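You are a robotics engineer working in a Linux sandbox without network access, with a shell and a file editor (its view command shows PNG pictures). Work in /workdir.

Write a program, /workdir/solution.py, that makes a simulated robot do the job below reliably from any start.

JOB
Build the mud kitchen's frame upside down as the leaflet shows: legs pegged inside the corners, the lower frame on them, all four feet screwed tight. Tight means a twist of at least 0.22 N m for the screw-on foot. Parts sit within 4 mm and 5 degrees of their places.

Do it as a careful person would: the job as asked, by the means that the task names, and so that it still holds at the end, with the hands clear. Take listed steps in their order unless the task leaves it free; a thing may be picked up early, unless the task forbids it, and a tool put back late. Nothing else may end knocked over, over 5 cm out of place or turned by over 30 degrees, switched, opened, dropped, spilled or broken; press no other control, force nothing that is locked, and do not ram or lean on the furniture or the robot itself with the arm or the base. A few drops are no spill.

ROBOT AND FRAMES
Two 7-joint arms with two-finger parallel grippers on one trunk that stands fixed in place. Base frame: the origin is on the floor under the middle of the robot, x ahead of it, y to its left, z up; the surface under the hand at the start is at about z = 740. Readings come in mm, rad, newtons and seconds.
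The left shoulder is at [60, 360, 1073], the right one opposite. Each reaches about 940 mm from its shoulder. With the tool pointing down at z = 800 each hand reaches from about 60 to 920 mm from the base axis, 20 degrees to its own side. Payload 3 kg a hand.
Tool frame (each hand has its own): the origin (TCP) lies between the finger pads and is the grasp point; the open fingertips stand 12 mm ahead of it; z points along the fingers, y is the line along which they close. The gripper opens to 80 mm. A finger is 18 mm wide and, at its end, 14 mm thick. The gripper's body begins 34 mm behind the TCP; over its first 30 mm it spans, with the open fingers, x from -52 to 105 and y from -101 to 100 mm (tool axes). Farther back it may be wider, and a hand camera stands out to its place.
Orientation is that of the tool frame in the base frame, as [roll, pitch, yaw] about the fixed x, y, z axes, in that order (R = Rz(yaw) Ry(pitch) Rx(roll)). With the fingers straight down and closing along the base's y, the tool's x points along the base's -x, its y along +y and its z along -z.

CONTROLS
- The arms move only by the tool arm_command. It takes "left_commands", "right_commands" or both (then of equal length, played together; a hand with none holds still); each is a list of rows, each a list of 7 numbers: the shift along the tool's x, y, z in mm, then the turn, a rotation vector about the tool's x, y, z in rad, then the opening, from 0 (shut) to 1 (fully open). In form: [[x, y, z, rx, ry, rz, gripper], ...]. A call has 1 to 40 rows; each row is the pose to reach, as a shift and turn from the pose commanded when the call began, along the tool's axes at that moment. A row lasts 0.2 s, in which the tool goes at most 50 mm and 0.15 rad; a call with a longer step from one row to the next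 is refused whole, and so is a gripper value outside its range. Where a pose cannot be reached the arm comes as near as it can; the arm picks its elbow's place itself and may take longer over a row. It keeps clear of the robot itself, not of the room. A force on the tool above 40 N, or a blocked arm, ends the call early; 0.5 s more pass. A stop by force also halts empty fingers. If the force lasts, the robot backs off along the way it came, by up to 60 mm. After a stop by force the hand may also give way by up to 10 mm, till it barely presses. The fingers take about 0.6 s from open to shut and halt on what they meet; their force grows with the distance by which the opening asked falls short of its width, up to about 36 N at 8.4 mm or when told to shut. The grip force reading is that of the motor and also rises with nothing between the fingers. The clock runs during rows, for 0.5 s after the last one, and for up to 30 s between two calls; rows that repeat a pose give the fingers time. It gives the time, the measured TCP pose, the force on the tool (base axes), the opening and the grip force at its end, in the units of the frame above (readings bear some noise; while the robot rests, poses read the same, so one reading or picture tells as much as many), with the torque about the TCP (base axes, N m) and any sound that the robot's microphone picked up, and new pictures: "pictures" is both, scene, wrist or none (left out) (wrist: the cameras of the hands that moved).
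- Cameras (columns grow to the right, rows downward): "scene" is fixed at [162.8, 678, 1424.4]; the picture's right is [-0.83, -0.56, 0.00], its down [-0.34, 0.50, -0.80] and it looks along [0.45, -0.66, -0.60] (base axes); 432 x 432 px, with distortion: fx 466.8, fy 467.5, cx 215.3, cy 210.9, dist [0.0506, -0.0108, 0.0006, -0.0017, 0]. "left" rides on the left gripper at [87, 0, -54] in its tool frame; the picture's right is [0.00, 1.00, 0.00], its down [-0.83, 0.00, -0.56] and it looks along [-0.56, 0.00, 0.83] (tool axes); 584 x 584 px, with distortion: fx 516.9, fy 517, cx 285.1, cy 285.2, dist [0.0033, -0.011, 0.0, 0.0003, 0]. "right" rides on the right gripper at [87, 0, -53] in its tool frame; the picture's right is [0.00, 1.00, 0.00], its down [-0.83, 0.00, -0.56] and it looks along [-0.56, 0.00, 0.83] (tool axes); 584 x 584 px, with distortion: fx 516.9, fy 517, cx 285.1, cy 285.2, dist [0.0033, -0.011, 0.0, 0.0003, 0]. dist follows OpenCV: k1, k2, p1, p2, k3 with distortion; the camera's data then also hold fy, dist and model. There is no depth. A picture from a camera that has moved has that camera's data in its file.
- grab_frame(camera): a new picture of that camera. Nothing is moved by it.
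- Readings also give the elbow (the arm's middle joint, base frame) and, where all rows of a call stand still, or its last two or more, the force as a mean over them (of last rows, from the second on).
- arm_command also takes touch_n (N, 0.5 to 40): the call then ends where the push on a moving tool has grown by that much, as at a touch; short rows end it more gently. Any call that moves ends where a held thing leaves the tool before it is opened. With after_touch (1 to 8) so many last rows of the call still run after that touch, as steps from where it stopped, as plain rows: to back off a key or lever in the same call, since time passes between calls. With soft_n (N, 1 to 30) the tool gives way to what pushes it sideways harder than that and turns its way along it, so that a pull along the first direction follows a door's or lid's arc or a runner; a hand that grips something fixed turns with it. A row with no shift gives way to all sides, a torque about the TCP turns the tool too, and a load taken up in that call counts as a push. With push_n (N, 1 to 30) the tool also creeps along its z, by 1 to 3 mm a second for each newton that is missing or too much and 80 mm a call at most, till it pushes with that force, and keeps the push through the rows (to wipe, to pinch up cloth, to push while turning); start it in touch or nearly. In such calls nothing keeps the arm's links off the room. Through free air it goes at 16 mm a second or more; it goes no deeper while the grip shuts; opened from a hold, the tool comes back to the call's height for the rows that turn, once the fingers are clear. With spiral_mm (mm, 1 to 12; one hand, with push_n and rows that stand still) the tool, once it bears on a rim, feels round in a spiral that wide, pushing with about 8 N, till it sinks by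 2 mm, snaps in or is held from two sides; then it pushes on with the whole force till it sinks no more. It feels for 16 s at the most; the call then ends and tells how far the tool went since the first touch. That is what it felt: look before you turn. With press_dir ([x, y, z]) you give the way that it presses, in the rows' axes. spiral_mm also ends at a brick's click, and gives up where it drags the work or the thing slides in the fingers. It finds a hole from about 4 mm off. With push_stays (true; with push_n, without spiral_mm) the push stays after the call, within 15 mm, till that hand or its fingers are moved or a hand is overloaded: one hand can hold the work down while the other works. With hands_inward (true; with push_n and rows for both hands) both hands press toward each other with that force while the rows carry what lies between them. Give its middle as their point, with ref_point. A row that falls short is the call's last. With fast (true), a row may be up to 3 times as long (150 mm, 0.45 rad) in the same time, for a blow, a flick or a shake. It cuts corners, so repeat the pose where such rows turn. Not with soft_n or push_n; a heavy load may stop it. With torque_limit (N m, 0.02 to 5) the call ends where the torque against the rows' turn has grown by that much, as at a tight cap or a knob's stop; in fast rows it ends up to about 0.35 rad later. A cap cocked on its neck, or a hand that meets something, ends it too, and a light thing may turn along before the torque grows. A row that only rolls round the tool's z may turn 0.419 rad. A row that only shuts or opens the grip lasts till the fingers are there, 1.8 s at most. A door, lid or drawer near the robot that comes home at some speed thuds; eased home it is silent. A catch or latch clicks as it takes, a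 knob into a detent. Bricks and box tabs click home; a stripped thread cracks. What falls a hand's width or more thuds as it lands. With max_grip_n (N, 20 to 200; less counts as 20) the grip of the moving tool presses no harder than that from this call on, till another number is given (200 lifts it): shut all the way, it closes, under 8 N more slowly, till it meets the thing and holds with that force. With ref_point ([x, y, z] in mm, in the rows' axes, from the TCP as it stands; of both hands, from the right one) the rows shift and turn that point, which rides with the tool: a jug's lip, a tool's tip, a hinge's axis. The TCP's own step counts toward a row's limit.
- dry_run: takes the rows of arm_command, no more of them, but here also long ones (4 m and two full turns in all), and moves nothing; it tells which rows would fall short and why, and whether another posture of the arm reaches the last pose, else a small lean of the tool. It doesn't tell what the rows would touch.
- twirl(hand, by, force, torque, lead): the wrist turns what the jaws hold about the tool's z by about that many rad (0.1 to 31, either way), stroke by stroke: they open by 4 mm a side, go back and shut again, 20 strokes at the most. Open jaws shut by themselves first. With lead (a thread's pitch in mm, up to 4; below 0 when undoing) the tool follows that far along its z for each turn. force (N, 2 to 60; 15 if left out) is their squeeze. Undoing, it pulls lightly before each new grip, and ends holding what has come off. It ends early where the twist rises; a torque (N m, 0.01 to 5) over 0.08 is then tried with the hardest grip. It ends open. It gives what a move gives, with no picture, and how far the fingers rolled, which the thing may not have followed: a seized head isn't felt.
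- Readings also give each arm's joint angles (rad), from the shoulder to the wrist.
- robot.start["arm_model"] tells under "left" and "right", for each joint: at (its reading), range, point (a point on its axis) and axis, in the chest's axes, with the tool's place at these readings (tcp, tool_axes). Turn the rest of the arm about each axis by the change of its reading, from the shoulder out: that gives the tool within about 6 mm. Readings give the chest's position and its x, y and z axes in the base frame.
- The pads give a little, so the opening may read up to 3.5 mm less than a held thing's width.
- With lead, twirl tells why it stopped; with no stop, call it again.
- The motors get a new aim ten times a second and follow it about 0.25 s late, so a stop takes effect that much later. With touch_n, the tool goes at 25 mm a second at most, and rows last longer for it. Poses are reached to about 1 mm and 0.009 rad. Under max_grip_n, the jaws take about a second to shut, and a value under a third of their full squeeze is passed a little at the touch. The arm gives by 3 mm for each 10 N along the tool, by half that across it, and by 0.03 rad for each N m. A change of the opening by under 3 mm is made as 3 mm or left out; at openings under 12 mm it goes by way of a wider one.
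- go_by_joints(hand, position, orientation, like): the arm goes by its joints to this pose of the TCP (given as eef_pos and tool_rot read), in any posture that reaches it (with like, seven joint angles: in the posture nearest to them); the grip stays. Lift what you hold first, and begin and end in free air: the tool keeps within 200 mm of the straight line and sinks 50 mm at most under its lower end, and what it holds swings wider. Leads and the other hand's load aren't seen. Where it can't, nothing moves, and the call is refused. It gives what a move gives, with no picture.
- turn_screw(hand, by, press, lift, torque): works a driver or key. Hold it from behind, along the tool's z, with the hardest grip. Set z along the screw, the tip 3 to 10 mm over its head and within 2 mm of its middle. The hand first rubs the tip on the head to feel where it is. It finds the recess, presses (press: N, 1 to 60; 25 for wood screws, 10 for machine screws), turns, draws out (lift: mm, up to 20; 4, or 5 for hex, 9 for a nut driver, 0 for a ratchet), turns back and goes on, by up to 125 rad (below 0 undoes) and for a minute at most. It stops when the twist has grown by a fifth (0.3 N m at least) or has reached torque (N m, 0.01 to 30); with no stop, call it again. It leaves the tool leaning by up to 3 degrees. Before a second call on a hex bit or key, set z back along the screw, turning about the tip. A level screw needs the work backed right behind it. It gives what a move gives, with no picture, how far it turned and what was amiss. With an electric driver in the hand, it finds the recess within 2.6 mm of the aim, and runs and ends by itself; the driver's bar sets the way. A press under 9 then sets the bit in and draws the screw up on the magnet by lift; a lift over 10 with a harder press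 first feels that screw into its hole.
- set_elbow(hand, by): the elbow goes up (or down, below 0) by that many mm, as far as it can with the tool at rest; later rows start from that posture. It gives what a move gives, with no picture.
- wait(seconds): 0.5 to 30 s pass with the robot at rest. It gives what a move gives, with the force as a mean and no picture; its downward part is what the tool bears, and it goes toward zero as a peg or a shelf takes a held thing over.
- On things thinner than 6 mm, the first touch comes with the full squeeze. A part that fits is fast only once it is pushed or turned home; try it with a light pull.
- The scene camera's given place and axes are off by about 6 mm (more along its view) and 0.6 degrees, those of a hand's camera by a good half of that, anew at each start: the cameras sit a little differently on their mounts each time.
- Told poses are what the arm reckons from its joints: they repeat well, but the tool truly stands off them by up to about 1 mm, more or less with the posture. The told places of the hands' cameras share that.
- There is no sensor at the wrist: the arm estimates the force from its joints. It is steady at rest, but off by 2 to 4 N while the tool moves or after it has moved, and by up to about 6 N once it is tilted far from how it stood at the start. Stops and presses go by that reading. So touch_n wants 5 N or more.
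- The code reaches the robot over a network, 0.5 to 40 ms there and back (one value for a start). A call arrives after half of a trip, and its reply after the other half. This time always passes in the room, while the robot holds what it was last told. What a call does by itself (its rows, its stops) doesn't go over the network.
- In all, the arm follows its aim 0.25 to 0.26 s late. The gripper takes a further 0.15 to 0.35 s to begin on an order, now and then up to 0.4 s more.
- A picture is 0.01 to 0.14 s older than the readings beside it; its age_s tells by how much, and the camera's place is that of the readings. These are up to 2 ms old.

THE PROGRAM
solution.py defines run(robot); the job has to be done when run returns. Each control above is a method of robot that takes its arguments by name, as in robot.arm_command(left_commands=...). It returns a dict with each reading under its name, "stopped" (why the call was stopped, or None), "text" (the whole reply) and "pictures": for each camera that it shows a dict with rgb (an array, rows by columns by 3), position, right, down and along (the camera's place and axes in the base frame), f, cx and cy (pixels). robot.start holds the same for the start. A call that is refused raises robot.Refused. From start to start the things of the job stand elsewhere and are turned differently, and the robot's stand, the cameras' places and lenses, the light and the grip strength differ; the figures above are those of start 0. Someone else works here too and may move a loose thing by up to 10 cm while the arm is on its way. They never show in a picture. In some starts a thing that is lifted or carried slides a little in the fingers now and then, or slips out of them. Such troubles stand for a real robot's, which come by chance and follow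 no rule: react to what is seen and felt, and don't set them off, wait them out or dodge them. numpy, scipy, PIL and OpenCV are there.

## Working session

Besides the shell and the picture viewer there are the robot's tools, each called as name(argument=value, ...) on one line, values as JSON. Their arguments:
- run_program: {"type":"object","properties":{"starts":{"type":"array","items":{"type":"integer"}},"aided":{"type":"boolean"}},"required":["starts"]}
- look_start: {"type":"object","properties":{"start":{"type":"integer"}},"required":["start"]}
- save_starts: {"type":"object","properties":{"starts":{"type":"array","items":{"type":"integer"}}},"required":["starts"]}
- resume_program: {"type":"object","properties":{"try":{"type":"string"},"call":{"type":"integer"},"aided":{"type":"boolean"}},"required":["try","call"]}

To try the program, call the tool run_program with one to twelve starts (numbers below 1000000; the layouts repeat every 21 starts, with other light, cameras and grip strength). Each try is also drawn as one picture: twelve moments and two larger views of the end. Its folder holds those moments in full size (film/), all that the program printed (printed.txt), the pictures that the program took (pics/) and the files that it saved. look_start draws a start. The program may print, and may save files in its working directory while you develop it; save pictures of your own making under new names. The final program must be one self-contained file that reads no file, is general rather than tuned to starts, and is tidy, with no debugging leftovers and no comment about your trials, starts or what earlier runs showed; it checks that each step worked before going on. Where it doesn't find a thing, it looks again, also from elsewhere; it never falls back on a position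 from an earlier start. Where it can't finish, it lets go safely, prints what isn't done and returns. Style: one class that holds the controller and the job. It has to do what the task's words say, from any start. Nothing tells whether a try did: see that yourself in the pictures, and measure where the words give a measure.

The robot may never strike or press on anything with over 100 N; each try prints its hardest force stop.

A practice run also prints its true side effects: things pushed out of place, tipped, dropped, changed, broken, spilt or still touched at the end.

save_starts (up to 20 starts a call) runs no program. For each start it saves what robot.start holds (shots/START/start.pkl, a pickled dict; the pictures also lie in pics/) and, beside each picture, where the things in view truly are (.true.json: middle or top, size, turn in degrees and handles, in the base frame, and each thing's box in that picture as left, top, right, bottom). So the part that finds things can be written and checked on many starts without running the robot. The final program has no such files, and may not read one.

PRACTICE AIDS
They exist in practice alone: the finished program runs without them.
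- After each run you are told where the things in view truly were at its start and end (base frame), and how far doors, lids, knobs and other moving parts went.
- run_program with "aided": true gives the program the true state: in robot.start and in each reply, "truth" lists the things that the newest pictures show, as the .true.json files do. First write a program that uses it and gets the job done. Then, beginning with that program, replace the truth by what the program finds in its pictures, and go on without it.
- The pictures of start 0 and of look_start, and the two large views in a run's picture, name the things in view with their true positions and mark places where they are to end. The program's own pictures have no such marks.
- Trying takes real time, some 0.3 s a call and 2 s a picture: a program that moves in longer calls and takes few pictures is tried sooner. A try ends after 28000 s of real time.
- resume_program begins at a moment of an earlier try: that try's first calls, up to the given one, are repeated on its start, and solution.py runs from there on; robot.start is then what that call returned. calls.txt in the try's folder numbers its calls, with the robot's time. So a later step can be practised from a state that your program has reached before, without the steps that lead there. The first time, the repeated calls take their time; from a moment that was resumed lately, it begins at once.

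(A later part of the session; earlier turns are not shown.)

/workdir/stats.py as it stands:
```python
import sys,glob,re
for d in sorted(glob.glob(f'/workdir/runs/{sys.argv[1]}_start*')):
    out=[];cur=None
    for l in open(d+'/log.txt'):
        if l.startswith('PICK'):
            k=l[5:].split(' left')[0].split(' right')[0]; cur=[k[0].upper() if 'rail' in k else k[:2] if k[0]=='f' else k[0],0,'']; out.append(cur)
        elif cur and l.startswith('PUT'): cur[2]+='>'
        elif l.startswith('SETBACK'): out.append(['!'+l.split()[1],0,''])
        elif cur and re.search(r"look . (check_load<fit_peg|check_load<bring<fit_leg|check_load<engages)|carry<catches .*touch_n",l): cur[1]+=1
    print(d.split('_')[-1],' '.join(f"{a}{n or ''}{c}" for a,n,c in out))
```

run_program(starts=[58,59,60,61,63,64,65,66,67,68,69,70], aided=true)

```text
start 58: the program ran to its end; ended at 1202 s after 752 calls; force stops 0; side effects: none; picture: runs/040_start58/film.png
truly, at the start (base frame, mm): upturned top frame middle [579.0, -84.0, 773.0], turned -95.0 degrees; pine leg middle [487.0, 146.0, 839.0], turned -52.0 degrees; red locking peg middle [402.0, 199.0, 751.0], turned -11.0 degrees; pine leg middle [537.0, -528.0, 839.0], turned -151.0 degrees; red locking peg middle [407.0, -264.0, 751.0], turned -25.0 degrees; pine leg middle [476.0, -542.0, 839.0], turned -22.0 degrees; red locking peg middle [512.0, -336.0, 751.0], turned -29.0 degrees; pine leg middle [825.0, 302.0, 839.0], turned 153.0 degrees; red locking peg middle [573.0, 202.0, 751.0], turned 15.0 degrees; long lower rail middle [551.0, 335.0, 749.0], turned 3.0 degrees; short lower rail middle [509.0, 477.0, 749.0], turned -145.0 degrees; long lower rail middle [785.0, -400.0, 749.0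], turned -94.0 degrees; short lower rail middle [577.0, -459.0, 749.0], turned -8.0 degrees; screw-on foot middle [781.0, 57.0, 750.0], turned -97.0 degrees; screw-on foot middle [389.0, -142.0, 750.0], turned 89.0 degrees; screw-on foot middle [617.0, -397.0, 750.0], turned 89.0 degrees
truly, at the end (base frame, mm): upturned top frame middle [580.0, -91.0, 773.0], turned -95.0 degrees; red locking peg middle [505.0, 82.0, 780.0], turned 166.0 degrees; pine leg middle [656.0, -247.0, 850.0], turned -97.0 degrees; red locking peg middle [479.0, -250.0, 780.0], turned 167.0 degrees; pine leg middle [480.0, -232.0, 850.0], turned 83.0 degrees; red locking peg middle [655.0, -264.0, 780.0], turned 5.0 degrees; pine leg middle [680.0, 50.0, 850.0], turned 84.0 degrees; red locking peg middle [681.0, 67.0, 780.0], turned 168.0 degrees; long lower rail middle [491.0, -85.0, 929.0], turned -95.0 degrees; long lower rail middle [668.0, -99.0, 929.0], turned -95.0 degrees; short lower rail middle [568.0, -240.0, 929.0], turned -4.0 degrees; screw-on foot middle [480.0, -232.0, 948.0], turned -78.0 degrees; screw-on foot middle [656.0, -247.0, 948.0], turned -107.0 degrees
setback: the peg isn't between the fingers as it should be
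setback: the fingers met something on the way to the foot
done
seated 16 clock 1202 real 2275

start 59: the program ran to its end; ended at 1214 s after 795 calls; force stops 1, the hardest at 59 N; side effects: none; picture: runs/040_start59/film.png
truly, at the start (base frame, mm): upturned top frame middle [650.0, -60.0, 773.0], turned -162.0 degrees; pine leg middle [785.0, 159.0, 839.0], turned 147.0 degrees; red locking peg middle [474.0, 202.0, 751.0], turned -24.0 degrees; pine leg middle [729.0, -295.0, 839.0], turned 132.0 degrees; red locking peg middle [489.0, -331.0, 751.0], turned -5.0 degrees; pine leg middle [691.0, -623.0, 839.0], turned 92.0 degrees; red locking peg middle [550.0, -382.0, 751.0], turned -12.0 degrees; pine leg middle [636.0, 146.0, 839.0], turned -2.0 degrees; red locking peg middle [565.0, 181.0, 751.0], turned 17.0 degrees; long lower rail middle [652.0, 401.0, 749.0], turned -170.0 degrees; short lower rail middle [557.0, 321.0, 749.0], turned -1.0 degrees; long lower rail middle [680.0, -573.0, 749.0], turned -1.0 degrees; short lower rail middle [536.0, -486.0, 749.0], turned 4.0 degrees; screw-on foot middle [635.0, 234.0, 750.0], turned 67.0 degrees; screw-on foot middle [641.0, -346.0, 750.0], turned -95.0 degrees; screw-on foot middle [551.0, -294.0, 750.0], turned 25.0 degrees
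truly, at the end (base frame, mm): upturned top frame middle [649.0, -230.0, 787.0], turned 69.0 degrees; pine leg middle [793.0, -126.0, 853.0], turned 68.0 degrees; red locking peg middle [630.0, -38.0, 804.0], turned -14.0 degrees; pine leg middle [688.0, -404.0, 853.0], turned 69.0 degrees; red locking peg middle [509.0, -355.0, 805.0], turned -3.0 degrees; pine leg middle [524.0, -341.0, 874.0], turned 69.0 degrees; red locking peg middle [673.0, -418.0, 783.0], turned 154.0 degrees; pine leg middle [629.0, -63.0, 874.0], turned -111.0 degrees; long lower rail middle [751.0, -268.0, 931.0], turned -111.0 degrees; short lower rail middle [719.0, -99.0, 942.0], turned -21.0 degrees; long lower rail middle [586.0, -206.0, 953.0], turned 69.0 degrees; short lower rail middle [616.0, -376.0, 942.0], turned -21.0 degrees; screw-on foot middle [635.0, 234.0, 750.0], turned 67.0 degrees; screw-on foot middle [702.0, -409.0, 957.0], turned -103.0 degrees; screw-on foot middle [804.0, -130.0, 951.0], turned 100.0 degrees
setback: the foot isn't between the fingers as it should be
setback: the foot doesn't catch on its stud
setback: the frame is not to be seen
setback: the frame is not to be seen
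setback: the frame is not to be seen
setback: the frame is not to be seen
setback: the frame is not to be seen
not done: 3 of 4 for 'foot'
seated 13 clock 1214 real 2317

start 60: the program ran to its end; ended at 1310 s after 791 calls; force stops 0; side effects: none; picture: runs/040_start60/film.png
truly, at the start (base frame, mm): upturned top frame middle [645.0, -115.0, 773.0], turned 177.0 degrees; pine leg middle [625.0, 225.0, 839.0], turned -84.0 degrees; red locking peg middle [470.0, 213.0, 751.0], turned -51.0 degrees; pine leg middle [620.0, -335.0, 839.0], turned -133.0 degrees; red locking peg middle [451.0, -326.0, 751.0], turned -8.0 degrees; pine leg middle [849.0, -289.0, 839.0], turned 129.0 degrees; red locking peg middle [541.0, -307.0, 751.0], turned -3.0 degrees; pine leg middle [714.0, 106.0, 839.0], turned 76.0 degrees; red locking peg middle [541.0, 127.0, 751.0], turned -21.0 degrees; long lower rail middle [784.0, 231.0, 749.0], turned 95.0 degrees; short lower rail middle [608.0, 360.0, 749.0], turned 88.0 degrees; long lower rail middle [765.0, -600.0, 749.0], turned -168.0 degrees; short lower rail middle [682.0, -480.0, 749.0], turned 19.0 degrees; screw-on foot middle [476.0, 409.0, 750.0], turned -130.0 degrees; screw-on foot middle [817.0, -356.0, 750.0], turned -65.0 degrees; screw-on foot middle [735.0, -313.0, 750.0], turned -115.0 degrees
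truly, at the end (base frame, mm): upturned top frame middle [562.0, -23.0, 773.0], turned 100.0 degrees; pine leg middle [449.0, 107.0, 849.0], turned -82.0 degrees; red locking peg middle [446.0, 125.0, 780.0], turned -179.0 degrees; pine leg middle [501.0, -185.0, 850.0], turned -82.0 degrees; red locking peg middle [505.0, -202.0, 780.0], turned -179.0 degrees; pine leg middle [675.0, -154.0, 849.0], turned 98.0 degrees; red locking peg middle [679.0, -172.0, 780.0], turned -179.0 degrees; pine leg middle [624.0, 138.0, 850.0], turned 98.0 degrees; red locking peg middle [621.0, 156.0, 780.0], turned 19.0 degrees; short lower rail middle [536.0, 123.0, 929.0], turned -170.0 degrees; long lower rail middle [475.0, -40.0, 929.0], turned -80.0 degrees; short lower rail middle [588.0, -169.0, 929.0], turned 10.0 degrees; screw-on foot middle [449.0, 107.0, 948.0], turned -113.0 degrees
setback: the peg isn't between the fingers as it should be
setback: the short rail isn't between the fingers as it should be
done
seated 16 clock 1310 real 2292

start 61: the program ran to its end; ended at 1054 s after 637 calls; force stops 0; side effects: none; picture: runs/040_start61/film.png
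truly, at the start (base frame, mm): upturned top frame middle [596.0, -38.0, 773.0], turned -133.0 degrees; pine leg middle [635.0, 466.0, 839.0], turned -63.0 degrees; red locking peg middle [403.0, 245.0, 751.0], turned -13.0 degrees; pine leg middle [726.0, -397.0, 839.0], turned -32.0 degrees; red locking peg middle [400.0, -350.0, 751.0], turned -17.0 degrees; pine leg middle [787.0, -410.0, 839.0], turned 83.0 degrees; red locking peg middle [517.0, -314.0, 751.0], turned -20.0 degrees; pine leg middle [786.0, 265.0, 839.0], turned -82.0 degrees; red locking peg middle [519.0, 246.0, 751.0], turned -4.0 degrees; long lower rail middle [596.0, 390.0, 749.0], turned 1.0 degrees; short lower rail middle [556.0, 331.0, 749.0], turned -2.0 degrees; long lower rail middle [608.0, -556.0, 749.0], turned 157.0 degrees; short lower rail middle [525.0, -434.0, 749.0], turned 1.0 degrees; screw-on foot middle [573.0, 452.0, 750.0], turned 74.0 degrees; screw-on foot middle [595.0, -327.0, 750.0], turned -87.0 degrees; screw-on foot middle [668.0, -408.0, 750.0], turned 172.0 degrees
truly, at the end (base frame, mm): upturned top frame middle [599.0, 3.0, 773.0], turned -89.0 degrees; pine leg middle [509.0, 151.0, 850.0], turned -91.0 degrees; red locking peg middle [508.0, 168.0, 780.0], turned 171.0 degrees; pine leg middle [512.0, -146.0, 850.0], turned 89.0 degrees; red locking peg middle [512.0, -164.0, 780.0], turned 10.0 degrees; pine leg middle [689.0, -144.0, 850.0], turned 89.0 degrees; red locking peg middle [690.0, -163.0, 780.0], turned 171.0 degrees; pine leg middle [685.0, 153.0, 850.0], turned -91.0 degrees; red locking peg middle [685.0, 171.0, 780.0], turned 171.0 degrees; long lower rail middle [510.0, 3.0, 929.0], turned 91.0 degrees; short lower rail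 middle [597.0, 152.0, 929.0], turned 1.0 degrees; long lower rail middle [688.0, 6.0, 929.0], turned -89.0 degrees; short lower rail middle [600.0, -144.0, 929.0], turned 1.0 degrees; screw-on foot middle [509.0, 151.0, 948.0], turned 116.0 degrees; screw-on foot middle [512.0, -146.0, 948.0], turned 128.0 degrees; screw-on foot middle [689.0, -144.0, 948.0], turned -38.0 degrees
done
seated 16 clock 1054 real 2031

start 63: the program ran to its end; ended at 890 s after 578 calls; force stops 0; side effects: none; picture: runs/040_start63/film.png
truly, at the start (base frame, mm): upturned top frame middle [685.0, -171.0, 773.0], turned -80.0 degrees; pine leg middle [697.0, 98.0, 839.0], turned -18.0 degrees; red locking peg middle [474.0, 74.0, 751.0], turned -4.0 degrees; pine leg middle [781.0, -468.0, 839.0], turned -64.0 degrees; red locking peg middle [475.0, -414.0, 751.0], turned -15.0 degrees; pine leg middle [510.0, -527.0, 839.0], turned -164.0 degrees; red locking peg middle [499.0, -314.0, 751.0], turned -13.0 degrees; pine leg middle [545.0, 367.0, 839.0], turned -10.0 degrees; red locking peg middle [536.0, 115.0, 751.0], turned -11.0 degrees; long lower rail middle [639.0, 277.0, 749.0], turned 0.0 degrees; short lower rail middle [536.0, 217.0, 749.0], turned -176.0 degrees; long lower rail middle [594.0, -588.0, 749.0], turned 0.0 degrees; short lower rail middle [582.0, -675.0, 749.0], turned 2.0 degrees; screw-on foot middle [784.0, 143.0, 750.0], turned -59.0 degrees; screw-on foot middle [655.0, -490.0, 750.0], turned 143.0 degrees; screw-on foot middle [486.0, -231.0, 750.0], turned -150.0 degrees
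truly, at the end (base frame, mm): upturned top frame middle [625.0, -99.0, 773.0], turned -89.0 degrees; red locking peg middle [453.0, 109.0, 751.0], turned 11.0 degrees; pine leg middle [716.0, -246.0, 849.0], turned -89.0 degrees; red locking peg middle [475.0, -414.0, 751.0], turned -15.0 degrees; pine leg middle [510.0, -527.0, 839.0], turned -164.0 degrees; red locking peg middle [499.0, -314.0, 751.0], turned -13.0 degrees; pine leg middle [528.0, 366.0, 839.0], turned -13.0 degrees; red locking peg middle [542.0, 127.0, 751.0], turned 18.0 degrees; long lower rail middle [639.0, 277.0, 749.0], turned 0.0 degrees; short lower rail middle [839.0, 361.0, 749.0], turned -175.0 degrees; long lower rail middle [594.0, -588.0, 749.0], turned 0.0 degrees; short lower rail middle [582.0, -675.0, 749.0], turned 2.0 degrees; screw-on foot middle [779.0, 211.0, 750.0], turned -58.0 degrees; screw-on foot middle [655.0, -490.0, 750.0], turned 143.0 degrees; screw-on foot middle [450.0, -300.0, 750.0], turned -150.0 degrees; screw-on foot middle [675.0, 393.0, 750.0], turned 50.0 degrees
setback: the frame isn't where it was
setback: the leg isn't between the fingers as it should be
setback: the leg doesn't go into its socket
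setback: the leg doesn't go into its socket
setback: the leg doesn't go into its socket
setback: the leg doesn't go into its socket
setback: the leg doesn't go into its socket
not done: 2 of 4 for 'leg', 4 of 4 for 'peg', 2 of 2 for 'long rail', 2 of 2 for 'short rail', 4 of 4 for 'foot'
seated 2 clock 890 real 1200

start 64: the program ran to its end; ended at 1564 s after 973 calls; force stops 0; side effects: none; picture: runs/040_start64/film.png
truly, at the start (base frame, mm): upturned top frame middle [750.0, -12.0, 773.0], turned 0.0 degrees; pine leg middle [688.0, 146.0, 839.0], turned 56.0 degrees; red locking peg middle [570.0, 377.0, 751.0], turned -38.0 degrees; pine leg middle [783.0, -271.0, 839.0], turned -88.0 degrees; red locking peg middle [557.0, -210.0, 751.0], turned -25.0 degrees; pine leg middle [757.0, -197.0, 839.0], turned -36.0 degrees; red locking peg middle [652.0, -240.0, 751.0], turned -2.0 degrees; pine leg middle [716.0, 277.0, 839.0], turned -89.0 degrees; red locking peg middle [582.0, 250.0, 751.0], turned -20.0 degrees; long lower rail middle [943.0, 415.0, 749.0], turned -140.0 degrees; short lower rail middle [843.0, 170.0, 749.0], turned -2.0 degrees; long lower rail middle [700.0, -445.0, 749.0], turned -155.0 degrees; short lower rail middle [665.0, -322.0, 749.0], turned 1.0 degrees; screw-on foot middle [688.0, 346.0, 750.0], turned -96.0 degrees; screw-on foot middle [835.0, -191.0, 750.0], turned 105.0 degrees; screw-on foot middle [520.0, -109.0, 750.0], turned 148.0 degrees
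truly, at the end (base frame, mm): upturned top frame middle [699.0, -56.0, 773.0], turned -76.0 degrees; pine leg middle [748.0, 110.0, 850.0], turned 103.0 degrees; red locking peg middle [743.0, 128.0, 780.0], turned 24.0 degrees; pine leg middle [822.0, -177.0, 849.0], turned -76.0 degrees; red locking peg middle [655.0, -239.0, 780.0], turned -164.0 degrees; pine leg middle [650.0, -221.0, 850.0], turned 103.0 degrees; red locking peg middle [827.0, -194.0, 780.0], turned -173.0 degrees; pine leg middle [577.0, 66.0, 850.0], turned -77.0 degrees; red locking peg middle [571.0, 83.0, 780.0], turned -174.0 degrees; long lower rail middle [786.0, -34.0, 929.0], turned 105.0 degrees; short lower rail middle [662.0, 87.0, 929.0], turned -165.0 degrees; long lower rail middle [613.0, -79.0, 929.0], turned -76.0 degrees; short lower rail middle [737.0, -199.0, 929.0], turned 15.0 degrees; screw-on foot middle [748.0, 110.0, 948.0], turned -63.0 degrees; screw-on foot middle [689.0, -389.0, 750.0], turned 135.0 degrees; screw-on foot middle [650.0, -221.0, 948.0], turned -98.0 degrees
setback: the short rail sits badly in the fingers
setback: no foot can be taken
setback: no foot can be taken
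setback: no foot can be taken
setback: no foot can be taken
setback: no foot can be taken
setback: no foot can be taken
not done: 1 of 4 for 'foot'
seated 15 clock 1564 real 2540

start 65: the program ran to its end; ended at 1178 s after 803 calls; force stops 1, the hardest at 59 N; side effects: none; picture: runs/040_start65/film.png
truly, at the start (base frame, mm): upturned top frame middle [630.0, 76.0, 773.0], turned 171.0 degrees; pine leg middle [655.0, 365.0, 839.0], turned -15.0 degrees; red locking peg middle [459.0, 305.0, 751.0], turned -17.0 degrees; pine leg middle [462.0, -109.0, 839.0], turned 154.0 degrees; red locking peg middle [449.0, -258.0, 751.0], turned -10.0 degrees; pine leg middle [520.0, -136.0, 839.0], turned 134.0 degrees; red locking peg middle [607.0, -245.0, 751.0], turned -40.0 degrees; pine leg middle [781.0, 315.0, 839.0], turned -150.0 degrees; red locking peg middle [526.0, 310.0, 751.0], turned -8.0 degrees; long lower rail middle [671.0, 522.0, 749.0], turned 6.0 degrees; short lower rail middle [544.0, 437.0, 749.0], turned 8.0 degrees; long lower rail middle [643.0, -479.0, 749.0], turned -27.0 degrees; short lower rail middle [594.0, -344.0, 749.0], turned -6.0 degrees; screw-on foot middle [600.0, 282.0, 750.0], turned -153.0 degrees; screw-on foot middle [610.0, -158.0, 750.0], turned 178.0 degrees; screw-on foot middle [800.0, -115.0, 750.0], turned 101.0 degrees
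truly, at the end (base frame, mm): upturned top frame middle [380.0, -595.0, 773.0], turned 19.0 degrees; pine leg middle [492.0, -463.0, 849.0], turned -161.0 degrees; red locking peg middle [521.0, -453.0, 779.0], turned -63.0 degrees; pine leg middle [211.0, -559.0, 850.0], turned 19.0 degrees; pine leg middle [549.0, -630.0, 850.0], turned 19.0 degrees; red locking peg middle [582.0, -619.0, 779.0], turned -58.0 degrees; long lower rail middle [350.0, -511.0, 929.0], turned 19.0 degrees; short lower rail middle [519.0, -546.0, 929.0], turned -71.0 degrees; long lower rail middle [408.0, -678.0, 929.0], turned -161.0 degrees; screw-on foot middle [570.0, 599.0, 750.0], turned -63.0 degrees; screw-on foot middle [664.0, -325.0, 750.0], turned -155.0 degrees; screw-on foot middle [722.0, 404.0, 750.0], turned -168.0 degrees
setback: the long rail isn't between the fingers as it should be
setback: the foot doesn't catch on its stud
setback: the frame is not to be seen
setback: the frame is not to be seen
setback: the frame is not to be seen
setback: the frame is not to be seen
setback: the frame is not to be seen
not done: 4 of 4 for 'foot'
seated 12 clock 1178 real 2118

start 66: the program ran to its end; ended at 1107 s after 681 calls; force stops 0; side effects: none; picture: runs/040_start66/film.png
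truly, at the start (base frame, mm): upturned top frame middle [667.0, -97.0, 773.0], turned -139.0 degrees; pine leg middle [943.0, 193.0, 839.0], turned -121.0 degrees; red locking peg middle [460.0, 191.0, 751.0], turned -8.0 degrees; pine leg middle [675.0, -410.0, 839.0], turned 164.0 degrees; red locking peg middle [461.0, -414.0, 751.0], turned -30.0 degrees; pine leg middle [523.0, -541.0, 839.0], turned 28.0 degrees; red locking peg middle [545.0, -369.0, 751.0], turned 9.0 degrees; pine leg middle [805.0, 165.0, 839.0], turned -108.0 degrees; red locking peg middle [519.0, 189.0, 751.0], turned 2.0 degrees; long lower rail middle [625.0, 327.0, 749.0], turned -1.0 degrees; short lower rail middle [601.0, 272.0, 749.0], turned 2.0 degrees; long lower rail middle [691.0, -641.0, 749.0], turned 171.0 degrees; short lower rail middle [608.0, -463.0, 749.0], turned 0.0 degrees; screw-on foot middle [815.0, 264.0, 750.0], turned 16.0 degrees; screw-on foot middle [764.0, -535.0, 750.0], turned -131.0 degrees; screw-on foot middle [717.0, 174.0, 750.0], turned -82.0 degrees
truly, at the end (base frame, mm): upturned top frame middle [596.0, -34.0, 773.0], turned -80.0 degrees; pine leg middle [483.0, 96.0, 850.0], turned -82.0 degrees; red locking peg middle [479.0, 114.0, 780.0], turned -179.0 degrees; pine leg middle [709.0, -165.0, 850.0], turned -82.0 degrees; red locking peg middle [538.0, -214.0, 780.0], turned 19.0 degrees; pine leg middle [535.0, -196.0, 849.0], turned 98.0 degrees; red locking peg middle [713.0, -183.0, 780.0], turned -178.0 degrees; pine leg middle [657.0, 127.0, 850.0], turned -82.0 degrees; red locking peg middle [654.0, 145.0, 780.0], turned 19.0 degrees; long lower rail middle [682.0, -20.0, 929.0], turned -80.0 degrees; short lower rail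 middle [570.0, 112.0, 929.0], turned 10.0 degrees; long lower rail middle [509.0, -49.0, 929.0], turned -80.0 degrees; short lower rail middle [622.0, -180.0, 929.0], turned 10.0 degrees; screw-on foot middle [657.0, 128.0, 948.0], turned 59.0 degrees; screw-on foot middle [709.0, -165.0, 948.0], turned -104.0 degrees; screw-on foot middle [535.0, -196.0, 948.0], turned 38.0 degrees
done
seated 16 clock 1107 real 2154

start 67: the program ran to its end; ended at 1142 s after 701 calls; force stops 0; side effects: none; picture: runs/040_start67/film.png
truly, at the start (base frame, mm): upturned top frame middle [563.0, -59.0, 773.0], turned -179.0 degrees; pine leg middle [530.0, 508.0, 839.0], turned 82.0 degrees; red locking peg middle [433.0, 229.0, 751.0], turned -21.0 degrees; pine leg middle [798.0, -117.0, 839.0], turned -15.0 degrees; red locking peg middle [423.0, -267.0, 751.0], turned -34.0 degrees; pine leg middle [725.0, -321.0, 839.0], turned -155.0 degrees; red locking peg middle [510.0, -247.0, 751.0], turned -20.0 degrees; pine leg middle [527.0, 365.0, 839.0], turned -141.0 degrees; red locking peg middle [504.0, 274.0, 751.0], turned -16.0 degrees; long lower rail middle [650.0, 465.0, 749.0], turned -87.0 degrees; short lower rail middle [697.0, 172.0, 749.0], turned 35.0 degrees; long lower rail middle [603.0, -514.0, 749.0], turned 147.0 degrees; short lower rail middle [519.0, -378.0, 749.0], turned 0.0 degrees; screw-on foot middle [495.0, 194.0, 750.0], turned 18.0 degrees; screw-on foot middle [726.0, -250.0, 750.0], turned -27.0 degrees; screw-on foot middle [624.0, -276.0, 750.0], turned -174.0 degrees
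truly, at the end (base frame, mm): upturned top frame middle [676.0, 36.0, 773.0], turned -99.0 degrees; pine leg middle [611.0, 196.0, 850.0], turned 79.0 degrees; red locking peg middle [614.0, 214.0, 780.0], turned 162.0 degrees; pine leg middle [740.0, -124.0, 850.0], turned 79.0 degrees; red locking peg middle [563.0, -115.0, 780.0], turned 0.0 degrees; pine leg middle [566.0, -97.0, 850.0], turned -100.0 degrees; red locking peg middle [738.0, -142.0, 780.0], turned 163.0 degrees; pine leg middle [786.0, 169.0, 850.0], turned 79.0 degrees; red locking peg middle [789.0, 187.0, 780.0], turned 0.0 degrees; long lower rail middle [589.0, 51.0, 929.0], turned 81.0 degrees; short lower rail middle [699.0, 183.0, 929.0], turned 171.0 degrees; long lower rail middle [764.0, 24.0, 929.0], turned -99.0 degrees; short lower rail middle [653.0, -110.0, 929.0], turned -9.0 degrees; screw-on foot middle [786.0, 169.0, 948.0], turned 137.0 degrees; screw-on foot middle [741.0, -124.0, 948.0], turned 141.0 degrees; screw-on foot middle [567.0, -97.0, 948.0], turned 22.0 degrees
done
seated 16 clock 1142 real 2191

start 68: the program ran to its end; ended at 1160 s after 707 calls; force stops 0; side effects: none; picture: runs/040_start68/film.png
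truly, at the start (base frame, mm): upturned top frame middle [616.0, 4.0, 773.0], turned 74.0 degrees; pine leg middle [833.0, 133.0, 839.0], turned 92.0 degrees; red locking peg middle [460.0, 293.0, 751.0], turned -11.0 degrees; pine leg middle [693.0, -303.0, 839.0], turned 42.0 degrees; red locking peg middle [476.0, -285.0, 751.0], turned -46.0 degrees; pine leg middle [822.0, -305.0, 839.0], turned -89.0 degrees; red locking peg middle [557.0, -277.0, 751.0], turned -32.0 degrees; pine leg middle [859.0, 64.0, 839.0], turned 141.0 degrees; red locking peg middle [546.0, 275.0, 751.0], turned -34.0 degrees; long lower rail middle [773.0, 452.0, 749.0], turned 1.0 degrees; short lower rail middle [540.0, 387.0, 749.0], turned -6.0 degrees; long lower rail middle [612.0, -446.0, 749.0], turned 175.0 degrees; short lower rail middle [563.0, -379.0, 749.0], turned -3.0 degrees; screw-on foot middle [855.0, 274.0, 750.0], turned 101.0 degrees; screw-on foot middle [818.0, -155.0, 750.0], turned -172.0 degrees; screw-on foot middle [838.0, -95.0, 750.0], turned 170.0 degrees
truly, at the end (base frame, mm): upturned top frame middle [615.0, 7.0, 773.0], turned 75.0 degrees; pine leg middle [569.0, 174.0, 850.0], turned -108.0 degrees; red locking peg middle [575.0, 192.0, 780.0], turned -7.0 degrees; red locking peg middle [486.0, -130.0, 780.0], turned 156.0 degrees; pine leg middle [661.0, -160.0, 850.0], turned -107.0 degrees; red locking peg middle [656.0, -177.0, 780.0], turned -7.0 degrees; pine leg middle [740.0, 127.0, 850.0], turned 73.0 degrees; red locking peg middle [745.0, 144.0, 780.0], turned -7.0 degrees; short lower rail middle [655.0, 151.0, 929.0], turned -15.0 degrees; long lower rail middle [701.0, -16.0, 929.0], turned 75.0 degrees; short lower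 rail middle [577.0, -136.0, 929.0], turned -16.0 degrees; screw-on foot middle [740.0, 127.0, 948.0], turned 160.0 degrees; screw-on foot middle [661.0, -160.0, 948.0], turned -30.0 degrees
setback: the foot isn't between the fingers as it should be
done
seated 16 clock 1160 real 2151

start 69: the program ran to its end; ended at 1257 s after 777 calls; force stops 0; side effects: none; picture: runs/040_start69/film.png
truly, at the start (base frame, mm): upturned top frame middle [655.0, 35.0, 773.0], turned 76.0 degrees; pine leg middle [868.0, 204.0, 839.0], turned -38.0 degrees; red locking peg middle [505.0, 335.0, 751.0], turned -19.0 degrees; pine leg middle [890.0, -161.0, 839.0], turned -77.0 degrees; red locking peg middle [533.0, -234.0, 751.0], turned -29.0 degrees; pine leg middle [680.0, -409.0, 839.0], turned -165.0 degrees; red locking peg middle [655.0, -248.0, 751.0], turned -18.0 degrees; pine leg middle [691.0, 349.0, 839.0], turned -96.0 degrees; red locking peg middle [569.0, 338.0, 751.0], turned -25.0 degrees; long lower rail middle [710.0, 526.0, 749.0], turned -12.0 degrees; short lower rail middle [598.0, 419.0, 749.0], turned -2.0 degrees; long lower rail middle [829.0, -389.0, 749.0], turned -75.0 degrees; short lower rail middle [610.0, -337.0, 749.0], turned -5.0 degrees; screw-on foot middle [764.0, 303.0, 750.0], turned -76.0 degrees; screw-on foot middle [859.0, 41.0, 750.0], turned -83.0 degrees; screw-on foot middle [720.0, -239.0, 750.0], turned 61.0 degrees
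truly, at the end (base frame, mm): upturned top frame middle [642.0, 43.0, 773.0], turned 80.0 degrees; pine leg middle [755.0, 174.0, 850.0], turned -102.0 degrees; red locking peg middle [584.0, 222.0, 780.0], turned -1.0 degrees; pine leg middle [703.0, -119.0, 849.0], turned -102.0 degrees; red locking peg middle [526.0, -106.0, 780.0], turned -1.0 degrees; pine leg middle [530.0, -88.0, 849.0], turned -102.0 degrees; red locking peg middle [701.0, -136.0, 780.0], turned 162.0 degrees; pine leg middle [580.0, 204.0, 850.0], turned -101.0 degrees; red locking peg middle [758.0, 191.0, 780.0], turned 161.0 degrees; long lower rail middle [555.0, 58.0, 929.0], turned -100.0 degrees; short lower rail middle [668.0, 189.0, 929.0], turned -10.0 degrees; long lower rail middle [730.0, 29.0, 929.0], turned 80.0 degrees; short lower rail middle [616.0, -103.0, 929.0], turned -9.0 degrees; screw-on foot middle [530.0, -88.0, 948.0], turned 101.0 degrees; screw-on foot middle [703.0, -119.0, 948.0], turned -92.0 degrees; screw-on foot middle [755.0, 174.0, 948.0], turned -16.0 degrees
setback: the frame isn't where it was
done
seated 16 clock 1257 real 2276

start 70: the program ran to its end; ended at 1561 s after 928 calls; force stops 0; side effects: none; picture: runs/040_start70/film.png
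truly, at the start (base frame, mm): upturned top frame middle [615.0, 69.0, 773.0], turned 10.0 degrees; pine leg middle [569.0, 313.0, 839.0], turned -43.0 degrees; red locking peg middle [393.0, 309.0, 751.0], turned -17.0 degrees; pine leg middle [747.0, -135.0, 839.0], turned -1.0 degrees; red locking peg middle [550.0, -214.0, 751.0], turned -20.0 degrees; pine leg middle [611.0, -162.0, 839.0], turned -148.0 degrees; red locking peg middle [437.0, -254.0, 751.0], turned 11.0 degrees; pine leg middle [655.0, 292.0, 839.0], turned 3.0 degrees; red locking peg middle [441.0, 294.0, 751.0], turned -21.0 degrees; long lower rail middle [608.0, 565.0, 749.0], turned 1.0 degrees; short lower rail middle [516.0, 449.0, 749.0], turned 0.0 degrees; long lower rail middle [580.0, -485.0, 749.0], turned 29.0 degrees; short lower rail middle [588.0, -343.0, 749.0], turned 9.0 degrees; screw-on foot middle [788.0, 309.0, 750.0], turned 62.0 degrees; screw-on foot middle [851.0, -179.0, 750.0], turned 90.0 degrees; screw-on foot middle [459.0, -142.0, 750.0], turned 77.0 degrees
truly, at the end (base frame, mm): upturned top frame middle [597.0, 18.0, 773.0], turned 70.0 degrees; pine leg middle [566.0, 188.0, 850.0], turned 68.0 degrees; red locking peg middle [573.0, 205.0, 780.0], turned -12.0 degrees; pine leg middle [628.0, -152.0, 850.0], turned 68.0 degrees; red locking peg middle [622.0, -169.0, 780.0], turned 153.0 degrees; pine leg middle [463.0, -90.0, 850.0], turned -112.0 degrees; red locking peg middle [456.0, -107.0, 780.0], turned 153.0 degrees; pine leg middle [732.0, 127.0, 850.0], turned -112.0 degrees; red locking peg middle [739.0, 144.0, 780.0], turned -12.0 degrees; long lower rail middle [513.0, 48.0, 929.0], turned -110.0 degrees; short lower rail middle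 [649.0, 157.0, 929.0], turned -20.0 degrees; long lower rail middle [681.0, -12.0, 929.0], turned 70.0 degrees; short lower rail middle [545.0, -121.0, 929.0], turned -20.0 degrees; screw-on foot middle [732.0, 127.0, 948.0], turned 116.0 degrees; screw-on foot middle [628.0, -152.0, 948.0], turned -98.0 degrees; screw-on foot middle [463.0, -90.0, 948.0], turned 157.0 degrees
setback: a foot isn't where it was
setback: the foot isn't between the fingers as it should be
setback: the foot sits badly in the fingers
setback: the foot sits badly in the fingers
done
seated 16 clock 1561 real 2740
```

```bash
cd /workdir && python3 stats.py 040 | cut -c1-260; grep -n "STOP F\|SETBACK" runs/040_start65/log.txt | cut -c1-260 | tail -20
```

```text
start58 l> fo> l1 l1 l1 l1 p !141 p1 p2 p1 p1 L2 L2 S2 S2 fo1 fo1 fo1 fo !623 fo1
start59 l> fo !56 fo> fr> l1 l1 l1 l1 p1 p1 p1 p1 L2 L2 S2 S2 fo1 fo17 !627 !666 !698 !730 !762 !795
start60 p> p> fr> l1 l1 l1 l1 p1 p !188 p1 p2 p1 L2 L2 S !375 S> S2 S2 fo1 fo1 fo1 fo1
start61 fo> fr> l1 l1 l1 l1 p1 p1 p1 p1 L2 L2 S2 S2 fo1 fo1 fo1 fo1
start63 fo> fo> fr> l1 l1 l2> !134 p> S> fo> fo> l !242 l3> !305 l3> !371 l3> !437 l3> !504 l3> !570
start64 l> l> l> p> fo> p> p> fo> l> L> fr> S> l1 l1 l1 l1 p1 p1 p1 p1 L2 L2 S2 S> S1> !531 S> S3 fo1 fo1 fo1 !810 !844 !876 !908 !940 !973
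start65 fo> fo> fo> fo> fr> l1 l1 l1 l1 p1 p1 p1 p1 L !286 L> L2 L2 S3 S2 fo17 !634 !673 !706 !738 !771 !803
start66 fo> fo> l> l> fr> l1 l1 l1 l1 p1 p1 p1 p1 L2 L2 S2 S2 fo1 fo1 fo1 fo1
start67 l> S> fo> fo> fr> l1 l1 l1 l1 p1 p2 p1 p1 L2 L2 S2 S2 fo1 fo1 fo1 fo1
start68 fo> fo> fo> fo !86 l1 l1 l1 l1 p1 p1 p1 p1 L2 L2 S2 S4 fo1 fo1 fo1 fo1
start69 fo> fo> fr> fo> fo> l1> !123 l1 l1 l1 l1 p1 p1 p1 p1 L2 L2 S2 S2 fo1 fo1 fo1 fo1
start70 l !36 l> fo !92 fo> fo> l> fo> fr> l1 l1 l1 l1 p1 p1 p1 p2 L2 L2 S2 S2 fo1 fo1 fo> !662 fo1 fo> !789 fo1
484:SETBACK 286 the long rail isn't between the fingers as it should be fit_next>fit_rail>bring>go>check_grip
945:SETBACK 634 the foot doesn't catch on its stud fit_next>fit_foot
986:SETBACK 673 the frame is not to be seen survey>take_stock>adopt_frame
1020:SETBACK 706 the frame is not to be seen survey>take_stock>adopt_frame
1053:SETBACK 738 the frame is not to be seen survey>take_stock>adopt_frame
1087:SETBACK 771 the frame is not to be seen survey>take_stock>adopt_frame
1120:SETBACK 803 the frame is not to be seen survey>take_stock>adopt_frame
```

```bash
cd /workdir && n=$(grep -n "^PICK foot" runs/040_start65/log.txt | tail -1 | cut -d: -f1); sed -n "$n,+70p" runs/040_start65/log.txt | cut -c1-230
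```

```text
PICK foot right [ 809.63 -268.79  739.97] tilt 0 ease 30
 #481 699s go<hover r n9 p[785.5, -274.4, 866.1] F[0.6, 0.1, 1.8] w49.9 q[-0.   0.8  0.2  1.4 -0.1  0.9 -0.1]    
 #482 look r hover<pick<pick
    fit foot [ 810.46 -268.48  739.97] d[0.83 0.31 0.  ] r[-0.  0.  0.] q0.90 n70
 #483 700s go<pick r n2 p[809.0, -267.7, 795.7] F[2.1, -0.4, -0.4] w49.9 q[ 0.   1.   0.1  1.2 -0.2  0.9 -0.1]    
 #484 701s pick<pick r n1 p[810.5, -268.4, 776.5] F[1.6, -0.6, 1.8] w49.9 q[ 0.   1.1  0.1  1.2 -0.2  0.9 -0.1]    
 #485 702s pick<pick r n3 p[809.5, -268.7, 756.2] F[1.4, -1.4, 0.2] w49.9 q[ 0.   1.1  0.1  1.2 -0.2  0.9 -0.1] {'touch_n': 12}   
 #486 704s set_jaws<pick r n1 p[809.4, -268.8, 756.1] F[1.4, -1.2, 0.5] w33.2 q[ 0.   1.1  0.1  1.2 -0.2  0.9 -0.1] {'max_grip_n': 200}   
 #487 705s pick<pick r n3 p[809.4, -268.7, 787.7] F[-0.3, -0.9, -1.6] w33.2 q[ 0.   1.   0.1  1.2 -0.2  0.9 -0.1]    
 #488 look r check_load<pick<pick
    fit foot [ 810.55 -268.58  771.58] d[ 0.1  -0.19  0.01] r[ 0. -0.  0.] q1.00 n24
    fit foot [ 810.27 -268.67  771.83] d[-0.18 -0.28  0.26] r[-0.06  0.01  0.  ] q1.00 n22
 #489 711s go<bring r n27 p[712.3, -68.6, 987.7] F[1.0, -1.9, -1.4] w33.2 q[-0.1  0.7  0.7  1.4 -0.5  1.2 -2.5]    
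 #490 712s go<bring r n2 p[706.7, -57.6, 986.3] F[2.4, -0.5, 2.1] w33.0 q[-0.1  0.7  0.7  1.4 -0.5  1.2 -2.6]    
 #491 look r check_load<bring<fit_foot
    fit foot [706.84 -58.43 970.19] d[-0.06 -0.27  0.01] r[-0.  0. -0.] q1.00 n23
    fit foot [707.24 -58.41 970.53] d[ 0.34 -0.26  0.35] r[ 0.01  0.02 -0.  ] q1.00 n22
    stud [753.59 -54.21 948.72] [ 1.25 -0.5   0.  ]
 #492 713s carry<catches r n2 p[753.3, -53.8, 977.0] F[3.0, 2.1, -1.0] w33.0 q[ 0.   0.9  0.7  1.1 -0.5  1.3 -2.6]    
 #493 714s roll<wind_back r n3 p[754.3, -53.8, 977.3] F[2.0, 0.9, -1.4] w33.0 q[-0.   0.9  0.8  1.1 -0.6  1.3 -3.5]    
 #494 715s carry<catches r n1 p[751.6, -53.5, 967.0] F[0.4, -1.2, 0.5] w33.0 q[-0.   0.9  0.8  1.1 -0.6  1.3 -3.5]    
 #495 716s carry<catches r n5 p[753.3, -52.8, 961.3] F[-0.5, -1.1, 4.3] w33.0 q[-0.   0.9  0.8  1.1 -0.6  1.3 -3.5] {'touch_n': 5}   
 #496 717s catches<<genexpr> r n1 p[753.3, -52.8, 961.3] F[-0.8, -1.0, 6.0] w33.0 q[-0.   0.9  0.8  1.1 -0.6  1.3 -3.5]    
 #497 720s roll<catches r n13 p[753.3, -53.1, 960.4] F[1.1, -0.6, 5.0] w33.0 q[ 0.4  0.8 -0.   1.2  0.   1.2  1.6]    
 #498 721s catches<<genexpr> r n4 p[753.1, -53.1, 962.7] F[1.7, 1.2, -3.6] w33.0 q[ 0.4  0.8 -0.   1.2  0.   1.2  1.6]    
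 #499 724s roll<wind_back r n13 p[753.4, -52.8, 963.6] F[0.7, -1.3, -6.4] w33.0 q[-0.   0.9  0.8  1.1 -0.6  1.3 -3.2]    
 #500 726s fit_foot<fit_next r n3 p[753.1, -53.2, 982.2] F[0.3, 1.8, -12.9] w33.0 q[-0.   0.9  0.8  1.1 -0.6  1.3 -3.2]    
 #501 727s go<bring r n5 p[709.5, -59.0, 989.1] F[4.7, 0.7, -10.1] w33.0 q[-0.1  0.7  0.7  1.4 -0.5  1.2 -2.6]    
 #502 look r check_load<bring<fit_foot
    fit foot [710.34 -59.27 972.99] d[ 0.71  0.39 -0.  ] r[ 0. -0. -0.] q0.77 n20
    fit foot [711.25 -59.57 972.98] d[ 1.62  0.09 -0.01] r[-0.28 -3.46 -0.03] q0.87 n27
    stud [753.59 -54.21 948.72] [0. 0. 0.]
 #503 728s carry<catches r n2 p[751.9, -52.9, 976.8] F[-0.3, -0.1, -9.1] w32.8 q[ 0.   0.9  0.7  1.1 -0.5  1.3 -2.6]    
 #504 729s roll<wind_back r n3 p[752.3, -53.8, 977.0] F[-2.3, 2.8, -10.4] w32.8 q[-0.   0.9  0.8  1.1 -0.6  1.3 -3.5]    
 #505 730s carry<catches r n1 p[752.9, -54.0, 968.5] F[1.5, -2.9, -7.4] w32.8 q[-0.   0.9  0.8  1.1 -0.6  1.3 -3.5]    
 #506 731s carry<catches r n6 p[753.2, -54.0, 964.8] F[0.1, -1.5, -8.7] w32.8 q[-0.   0.9  0.8  1.1 -0.6  1.3 -3.5] {'touch_n': 5}  STOP row 4 (right hand): F changed by as much as was asked; the commanded pose now lies on the row
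 #507 732s catches<<genexpr> r n1 p[752.8, -53.6, 964.7] F[1.5, -2.0, -5.8] w32.8 q[-0.   0.9  0.8  1.1 -0.6  1.3 -3.5]    
 #508 735s roll<catches r n13 p[752.9, -53.8, 964.2] F[1.1, -2.3, -6.1] w32.8 q[ 0.5  0.8 -0.1  1.2  0.1  1.2  1.6]    
 #509 736s catches<<genexpr> r n4 p[753.0, -53.7, 972.1] F[2.1, 0.4, -10.2] w32.8 q[ 0.5  0.8 -0.1  1.1  0.1  1.2  1.6]    
 #510 739s roll<wind_back r n13 p[753.2, -54.1, 971.6] F[2.7, -3.0, -9.3] w32.8 q[-0.   0.9  0.7  1.1 -0.6  1.3 -3.2]    
 #511 740s carry<catches r n1 p[754.0, -52.3, 976.6] F[0.5, -1.1, -10.7] w32.8 q[-0.   0.9  0.7  1.1 -0.6  1.3 -3.2]    
 #512 741s roll<wind_back r n1 p[754.4, -53.1, 976.6] F[-1.5, 0.8, -10.8] w32.6 q[-0.   0.9  0.7  1.1 -0.6  1.3 -3.5]    
 #513 742s carry<catches r n1 p[754.7, -53.5, 968.1] F[3.5, -2.2, -9.8] w32.6 q[-0.   0.9  0.7  1.1 -0.6  1.3 -3.5]    
 #514 743s carry<catches r n6 p[754.9, -53.8, 965.7] F[1.3, -1.2, -8.7] w32.6 q[-0.   0.9  0.7  1.1 -0.6  1.3 -3.5] {'touch_n': 5}  STOP row 3 (right hand): F changed by as much as was asked; the commanded pose now lies on the row
 #515 744s catches<<genexpr> r n1 p[755.1, -53.6, 965.6] F[-0.1, 0.2, -7.2] w32.6 q[-0.   0.9  0.7  1.1 -0.6  1.3 -3.5]    
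 #516 747s roll<catches r n13 p[754.9, -53.8, 964.9] F[1.9, -0.2, -3.8] w32.6 q[ 0.5  0.8 -0.1  1.1  0.1  1.2  1.5]    
 #517 748s catches<<genexpr> r n4 p[754.6, -53.1, 971.1] F[-1.7, -0.7, -11.1] w32.6 q[ 0.5  0.8 -0.1  1.1  0.1  1.2  1.5]    
 #518 751s roll<wind_back r n13 p[754.9, -54.3, 971.6] F[0.3, 0.0, -11.1] w32.6 q[ 0.   0.9  0.7  1.1 -0.6  1.3 -3.2]    
 #519 752s carry<catches r n1 p[751.2, -54.1, 976.8] F[1.6, -1.7, -9.9] w32.6 q[-0.   0.9  0.7  1.1 -0.6  1.3 -3.2]    
 #520 753s roll<wind_back r n1 p[750.4, -53.3, 977.7] F[0.6, -1.0, -12.5] w32.6 q[-0.   0.9  0.7  1.1 -0.6  1.3 -3.5]    
 #521 753s carry<catches r n1 p[751.0, -55.3, 967.2] F[3.3, -2.5, -8.2] w32.6 q[-0.   0.9  0.7  1.2 -0.6  1.3 -3.5]    
 #522 755s carry<catches r n5 p[751.8, -54.6, 966.0] F[1.7, -2.2, -8.6] w32.6 q[-0.   0.9  0.7  1.1 -0.6  1.3 -3.5] {'touch_n': 5}  STOP row 4 (right hand): F changed by as much as was asked; the commanded pose now lies on the row
 #523 755s catches<<genexpr> r n1 p[751.1, -54.9, 965.9] F[2.1, -1.0, -8.4] w32.6 q[-0.   0.9  0.7  1.1 -0.6  1.3 -3.5]    
 #524 758s roll<catches r n13 p[750.6, -54.3, 965.6] F[4.1, 0.4, -3.1] w32.3 q[ 0.5  0.8 -0.1  1.2  0.1  1.2  1.5]    
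 #525 760s catches<<genexpr> r n4 p[750.8, -54.4, 971.8] F[-0.4, 0.6, -10.1] w32.3 q[ 0.5  0.8 -0.1  1.1  0.1  1.2  1.5]    
 #526 763s roll<wind_back r n13 p[751.2, -54.2, 972.9] F[0.8, -0.7, -10.5] w32.3 q[ 0.   0.9  0.7  1.1 -0.5  1.3 -3.2]    
 #527 764s carry<catches r n1 p[751.8, -56.1, 976.5] F[0.2, -0.3, -11.0] w32.3 q[ 0.   0.9  0.7  1.1 -0.5  1.3 -3.2]    
 #528 765s roll<wind_back r n1 p[752.2, -56.4, 976.9] F[2.0, 0.1, -10.1] w32.3 q[-0.   0.9  0.7  1.1 -0.6  1.3 -3.5]    
 #529 766s carry<catches r n1 p[753.4, -55.7, 968.0] F[2.5, -2.0, -12.8] w32.3 q[-0.   0.9  0.7  1.1 -0.6  1.3 -3.5]    
 #530 767s carry<catches r n6 p[753.5, -55.8, 967.7] F[1.7, -0.4, -8.4] w32.3 q[-0.   0.9  0.7  1.1 -0.6  1.3 -3.5] {'touch_n': 5}  STOP row 4 (right hand): F changed by as much as was asked; the commanded pose now lies on the row
 #531 768s catches<<genexpr> r n1 p[753.0, -56.4, 967.4] F[0.4, -0.8, -7.3] w32.3 q[-0.   0.9  0.7  1.1 -0.6  1.3 -3.5]    
 #532 771s roll<catches r n13 p[753.1, -56.1, 966.8] F[2.6, 1.1, -1.8] w32.3 q[ 0.5  0.8 -0.1  1.2  0.1  1.2  1.5]    
 #533 772s catches<<genexpr> r n4 p[752.2, -56.0, 973.2] F[-0.5, 2.0, -11.6] w32.3 q[ 0.5  0.8 -0.1  1.2  0.1  1.2  1.5]    
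 #534 776s roll<wind_back r n13 p[752.9, -56.3, 973.3] F[0.6, 0.0, -10.8] w32.3 q[ 0.   0.9  0.7  1.1 -0.5  1.3 -3.2]    
 #535 777s carry<catches r n1 p[752.5, -51.4, 977.3] F[2.5, -3.0, -9.9] w32.3 q[ 0.   0.9  0.7  1.1 -0.5  1.3 -3.2]    
 #536 778s roll<wind_back r n1 p[752.7, -51.1, 977.3] F[2.8, -0.8, -8.5] w32.3 q[ 0.   0.9  0.7  1.1 -0.5  1.3 -3.5]    
 #537 779s carry<catches r n1 p[751.8, -52.0, 968.3] F[3.5, -3.2, -9.6] w32.3 q[ 0.   0.9  0.7  1.1 -0.5  1.3 -3.5]    
 #538 780s carry<catches r n6 p[752.5, -52.1, 967.7] F[4.7, 0.7, -7.7] w32.3 q[ 0.   0.9  0.7  1.1 -0.5  1.3 -3.5] {'touch_n': 5}  STOP row 4 (right hand): F changed by as much as was asked; the commanded pose now lies on the row'
 #539 781s catches<<genexpr> r n1 p[752.4, -51.8, 967.7] F[4.7, 0.2, -6.4] w32.3 q[ 0.   0.9  0.7  1.1 -0.5  1.3 -3.5]    
 #540 784s roll<catches r n13 p[752.9, -51.5, 967.5] F[3.8, -0.5, -1.4] w32.3 q[ 0.5  0.8 -0.1  1.2  0.1  1.2  1.5]    
 #541 785s catches<<genexpr> r n4 p[752.2, -51.6, 974.0] F[1.0, -1.3, -10.2] w32.3 q[ 0.5  0.8 -0.1  1.1  0.1  1.2  1.5]    
```

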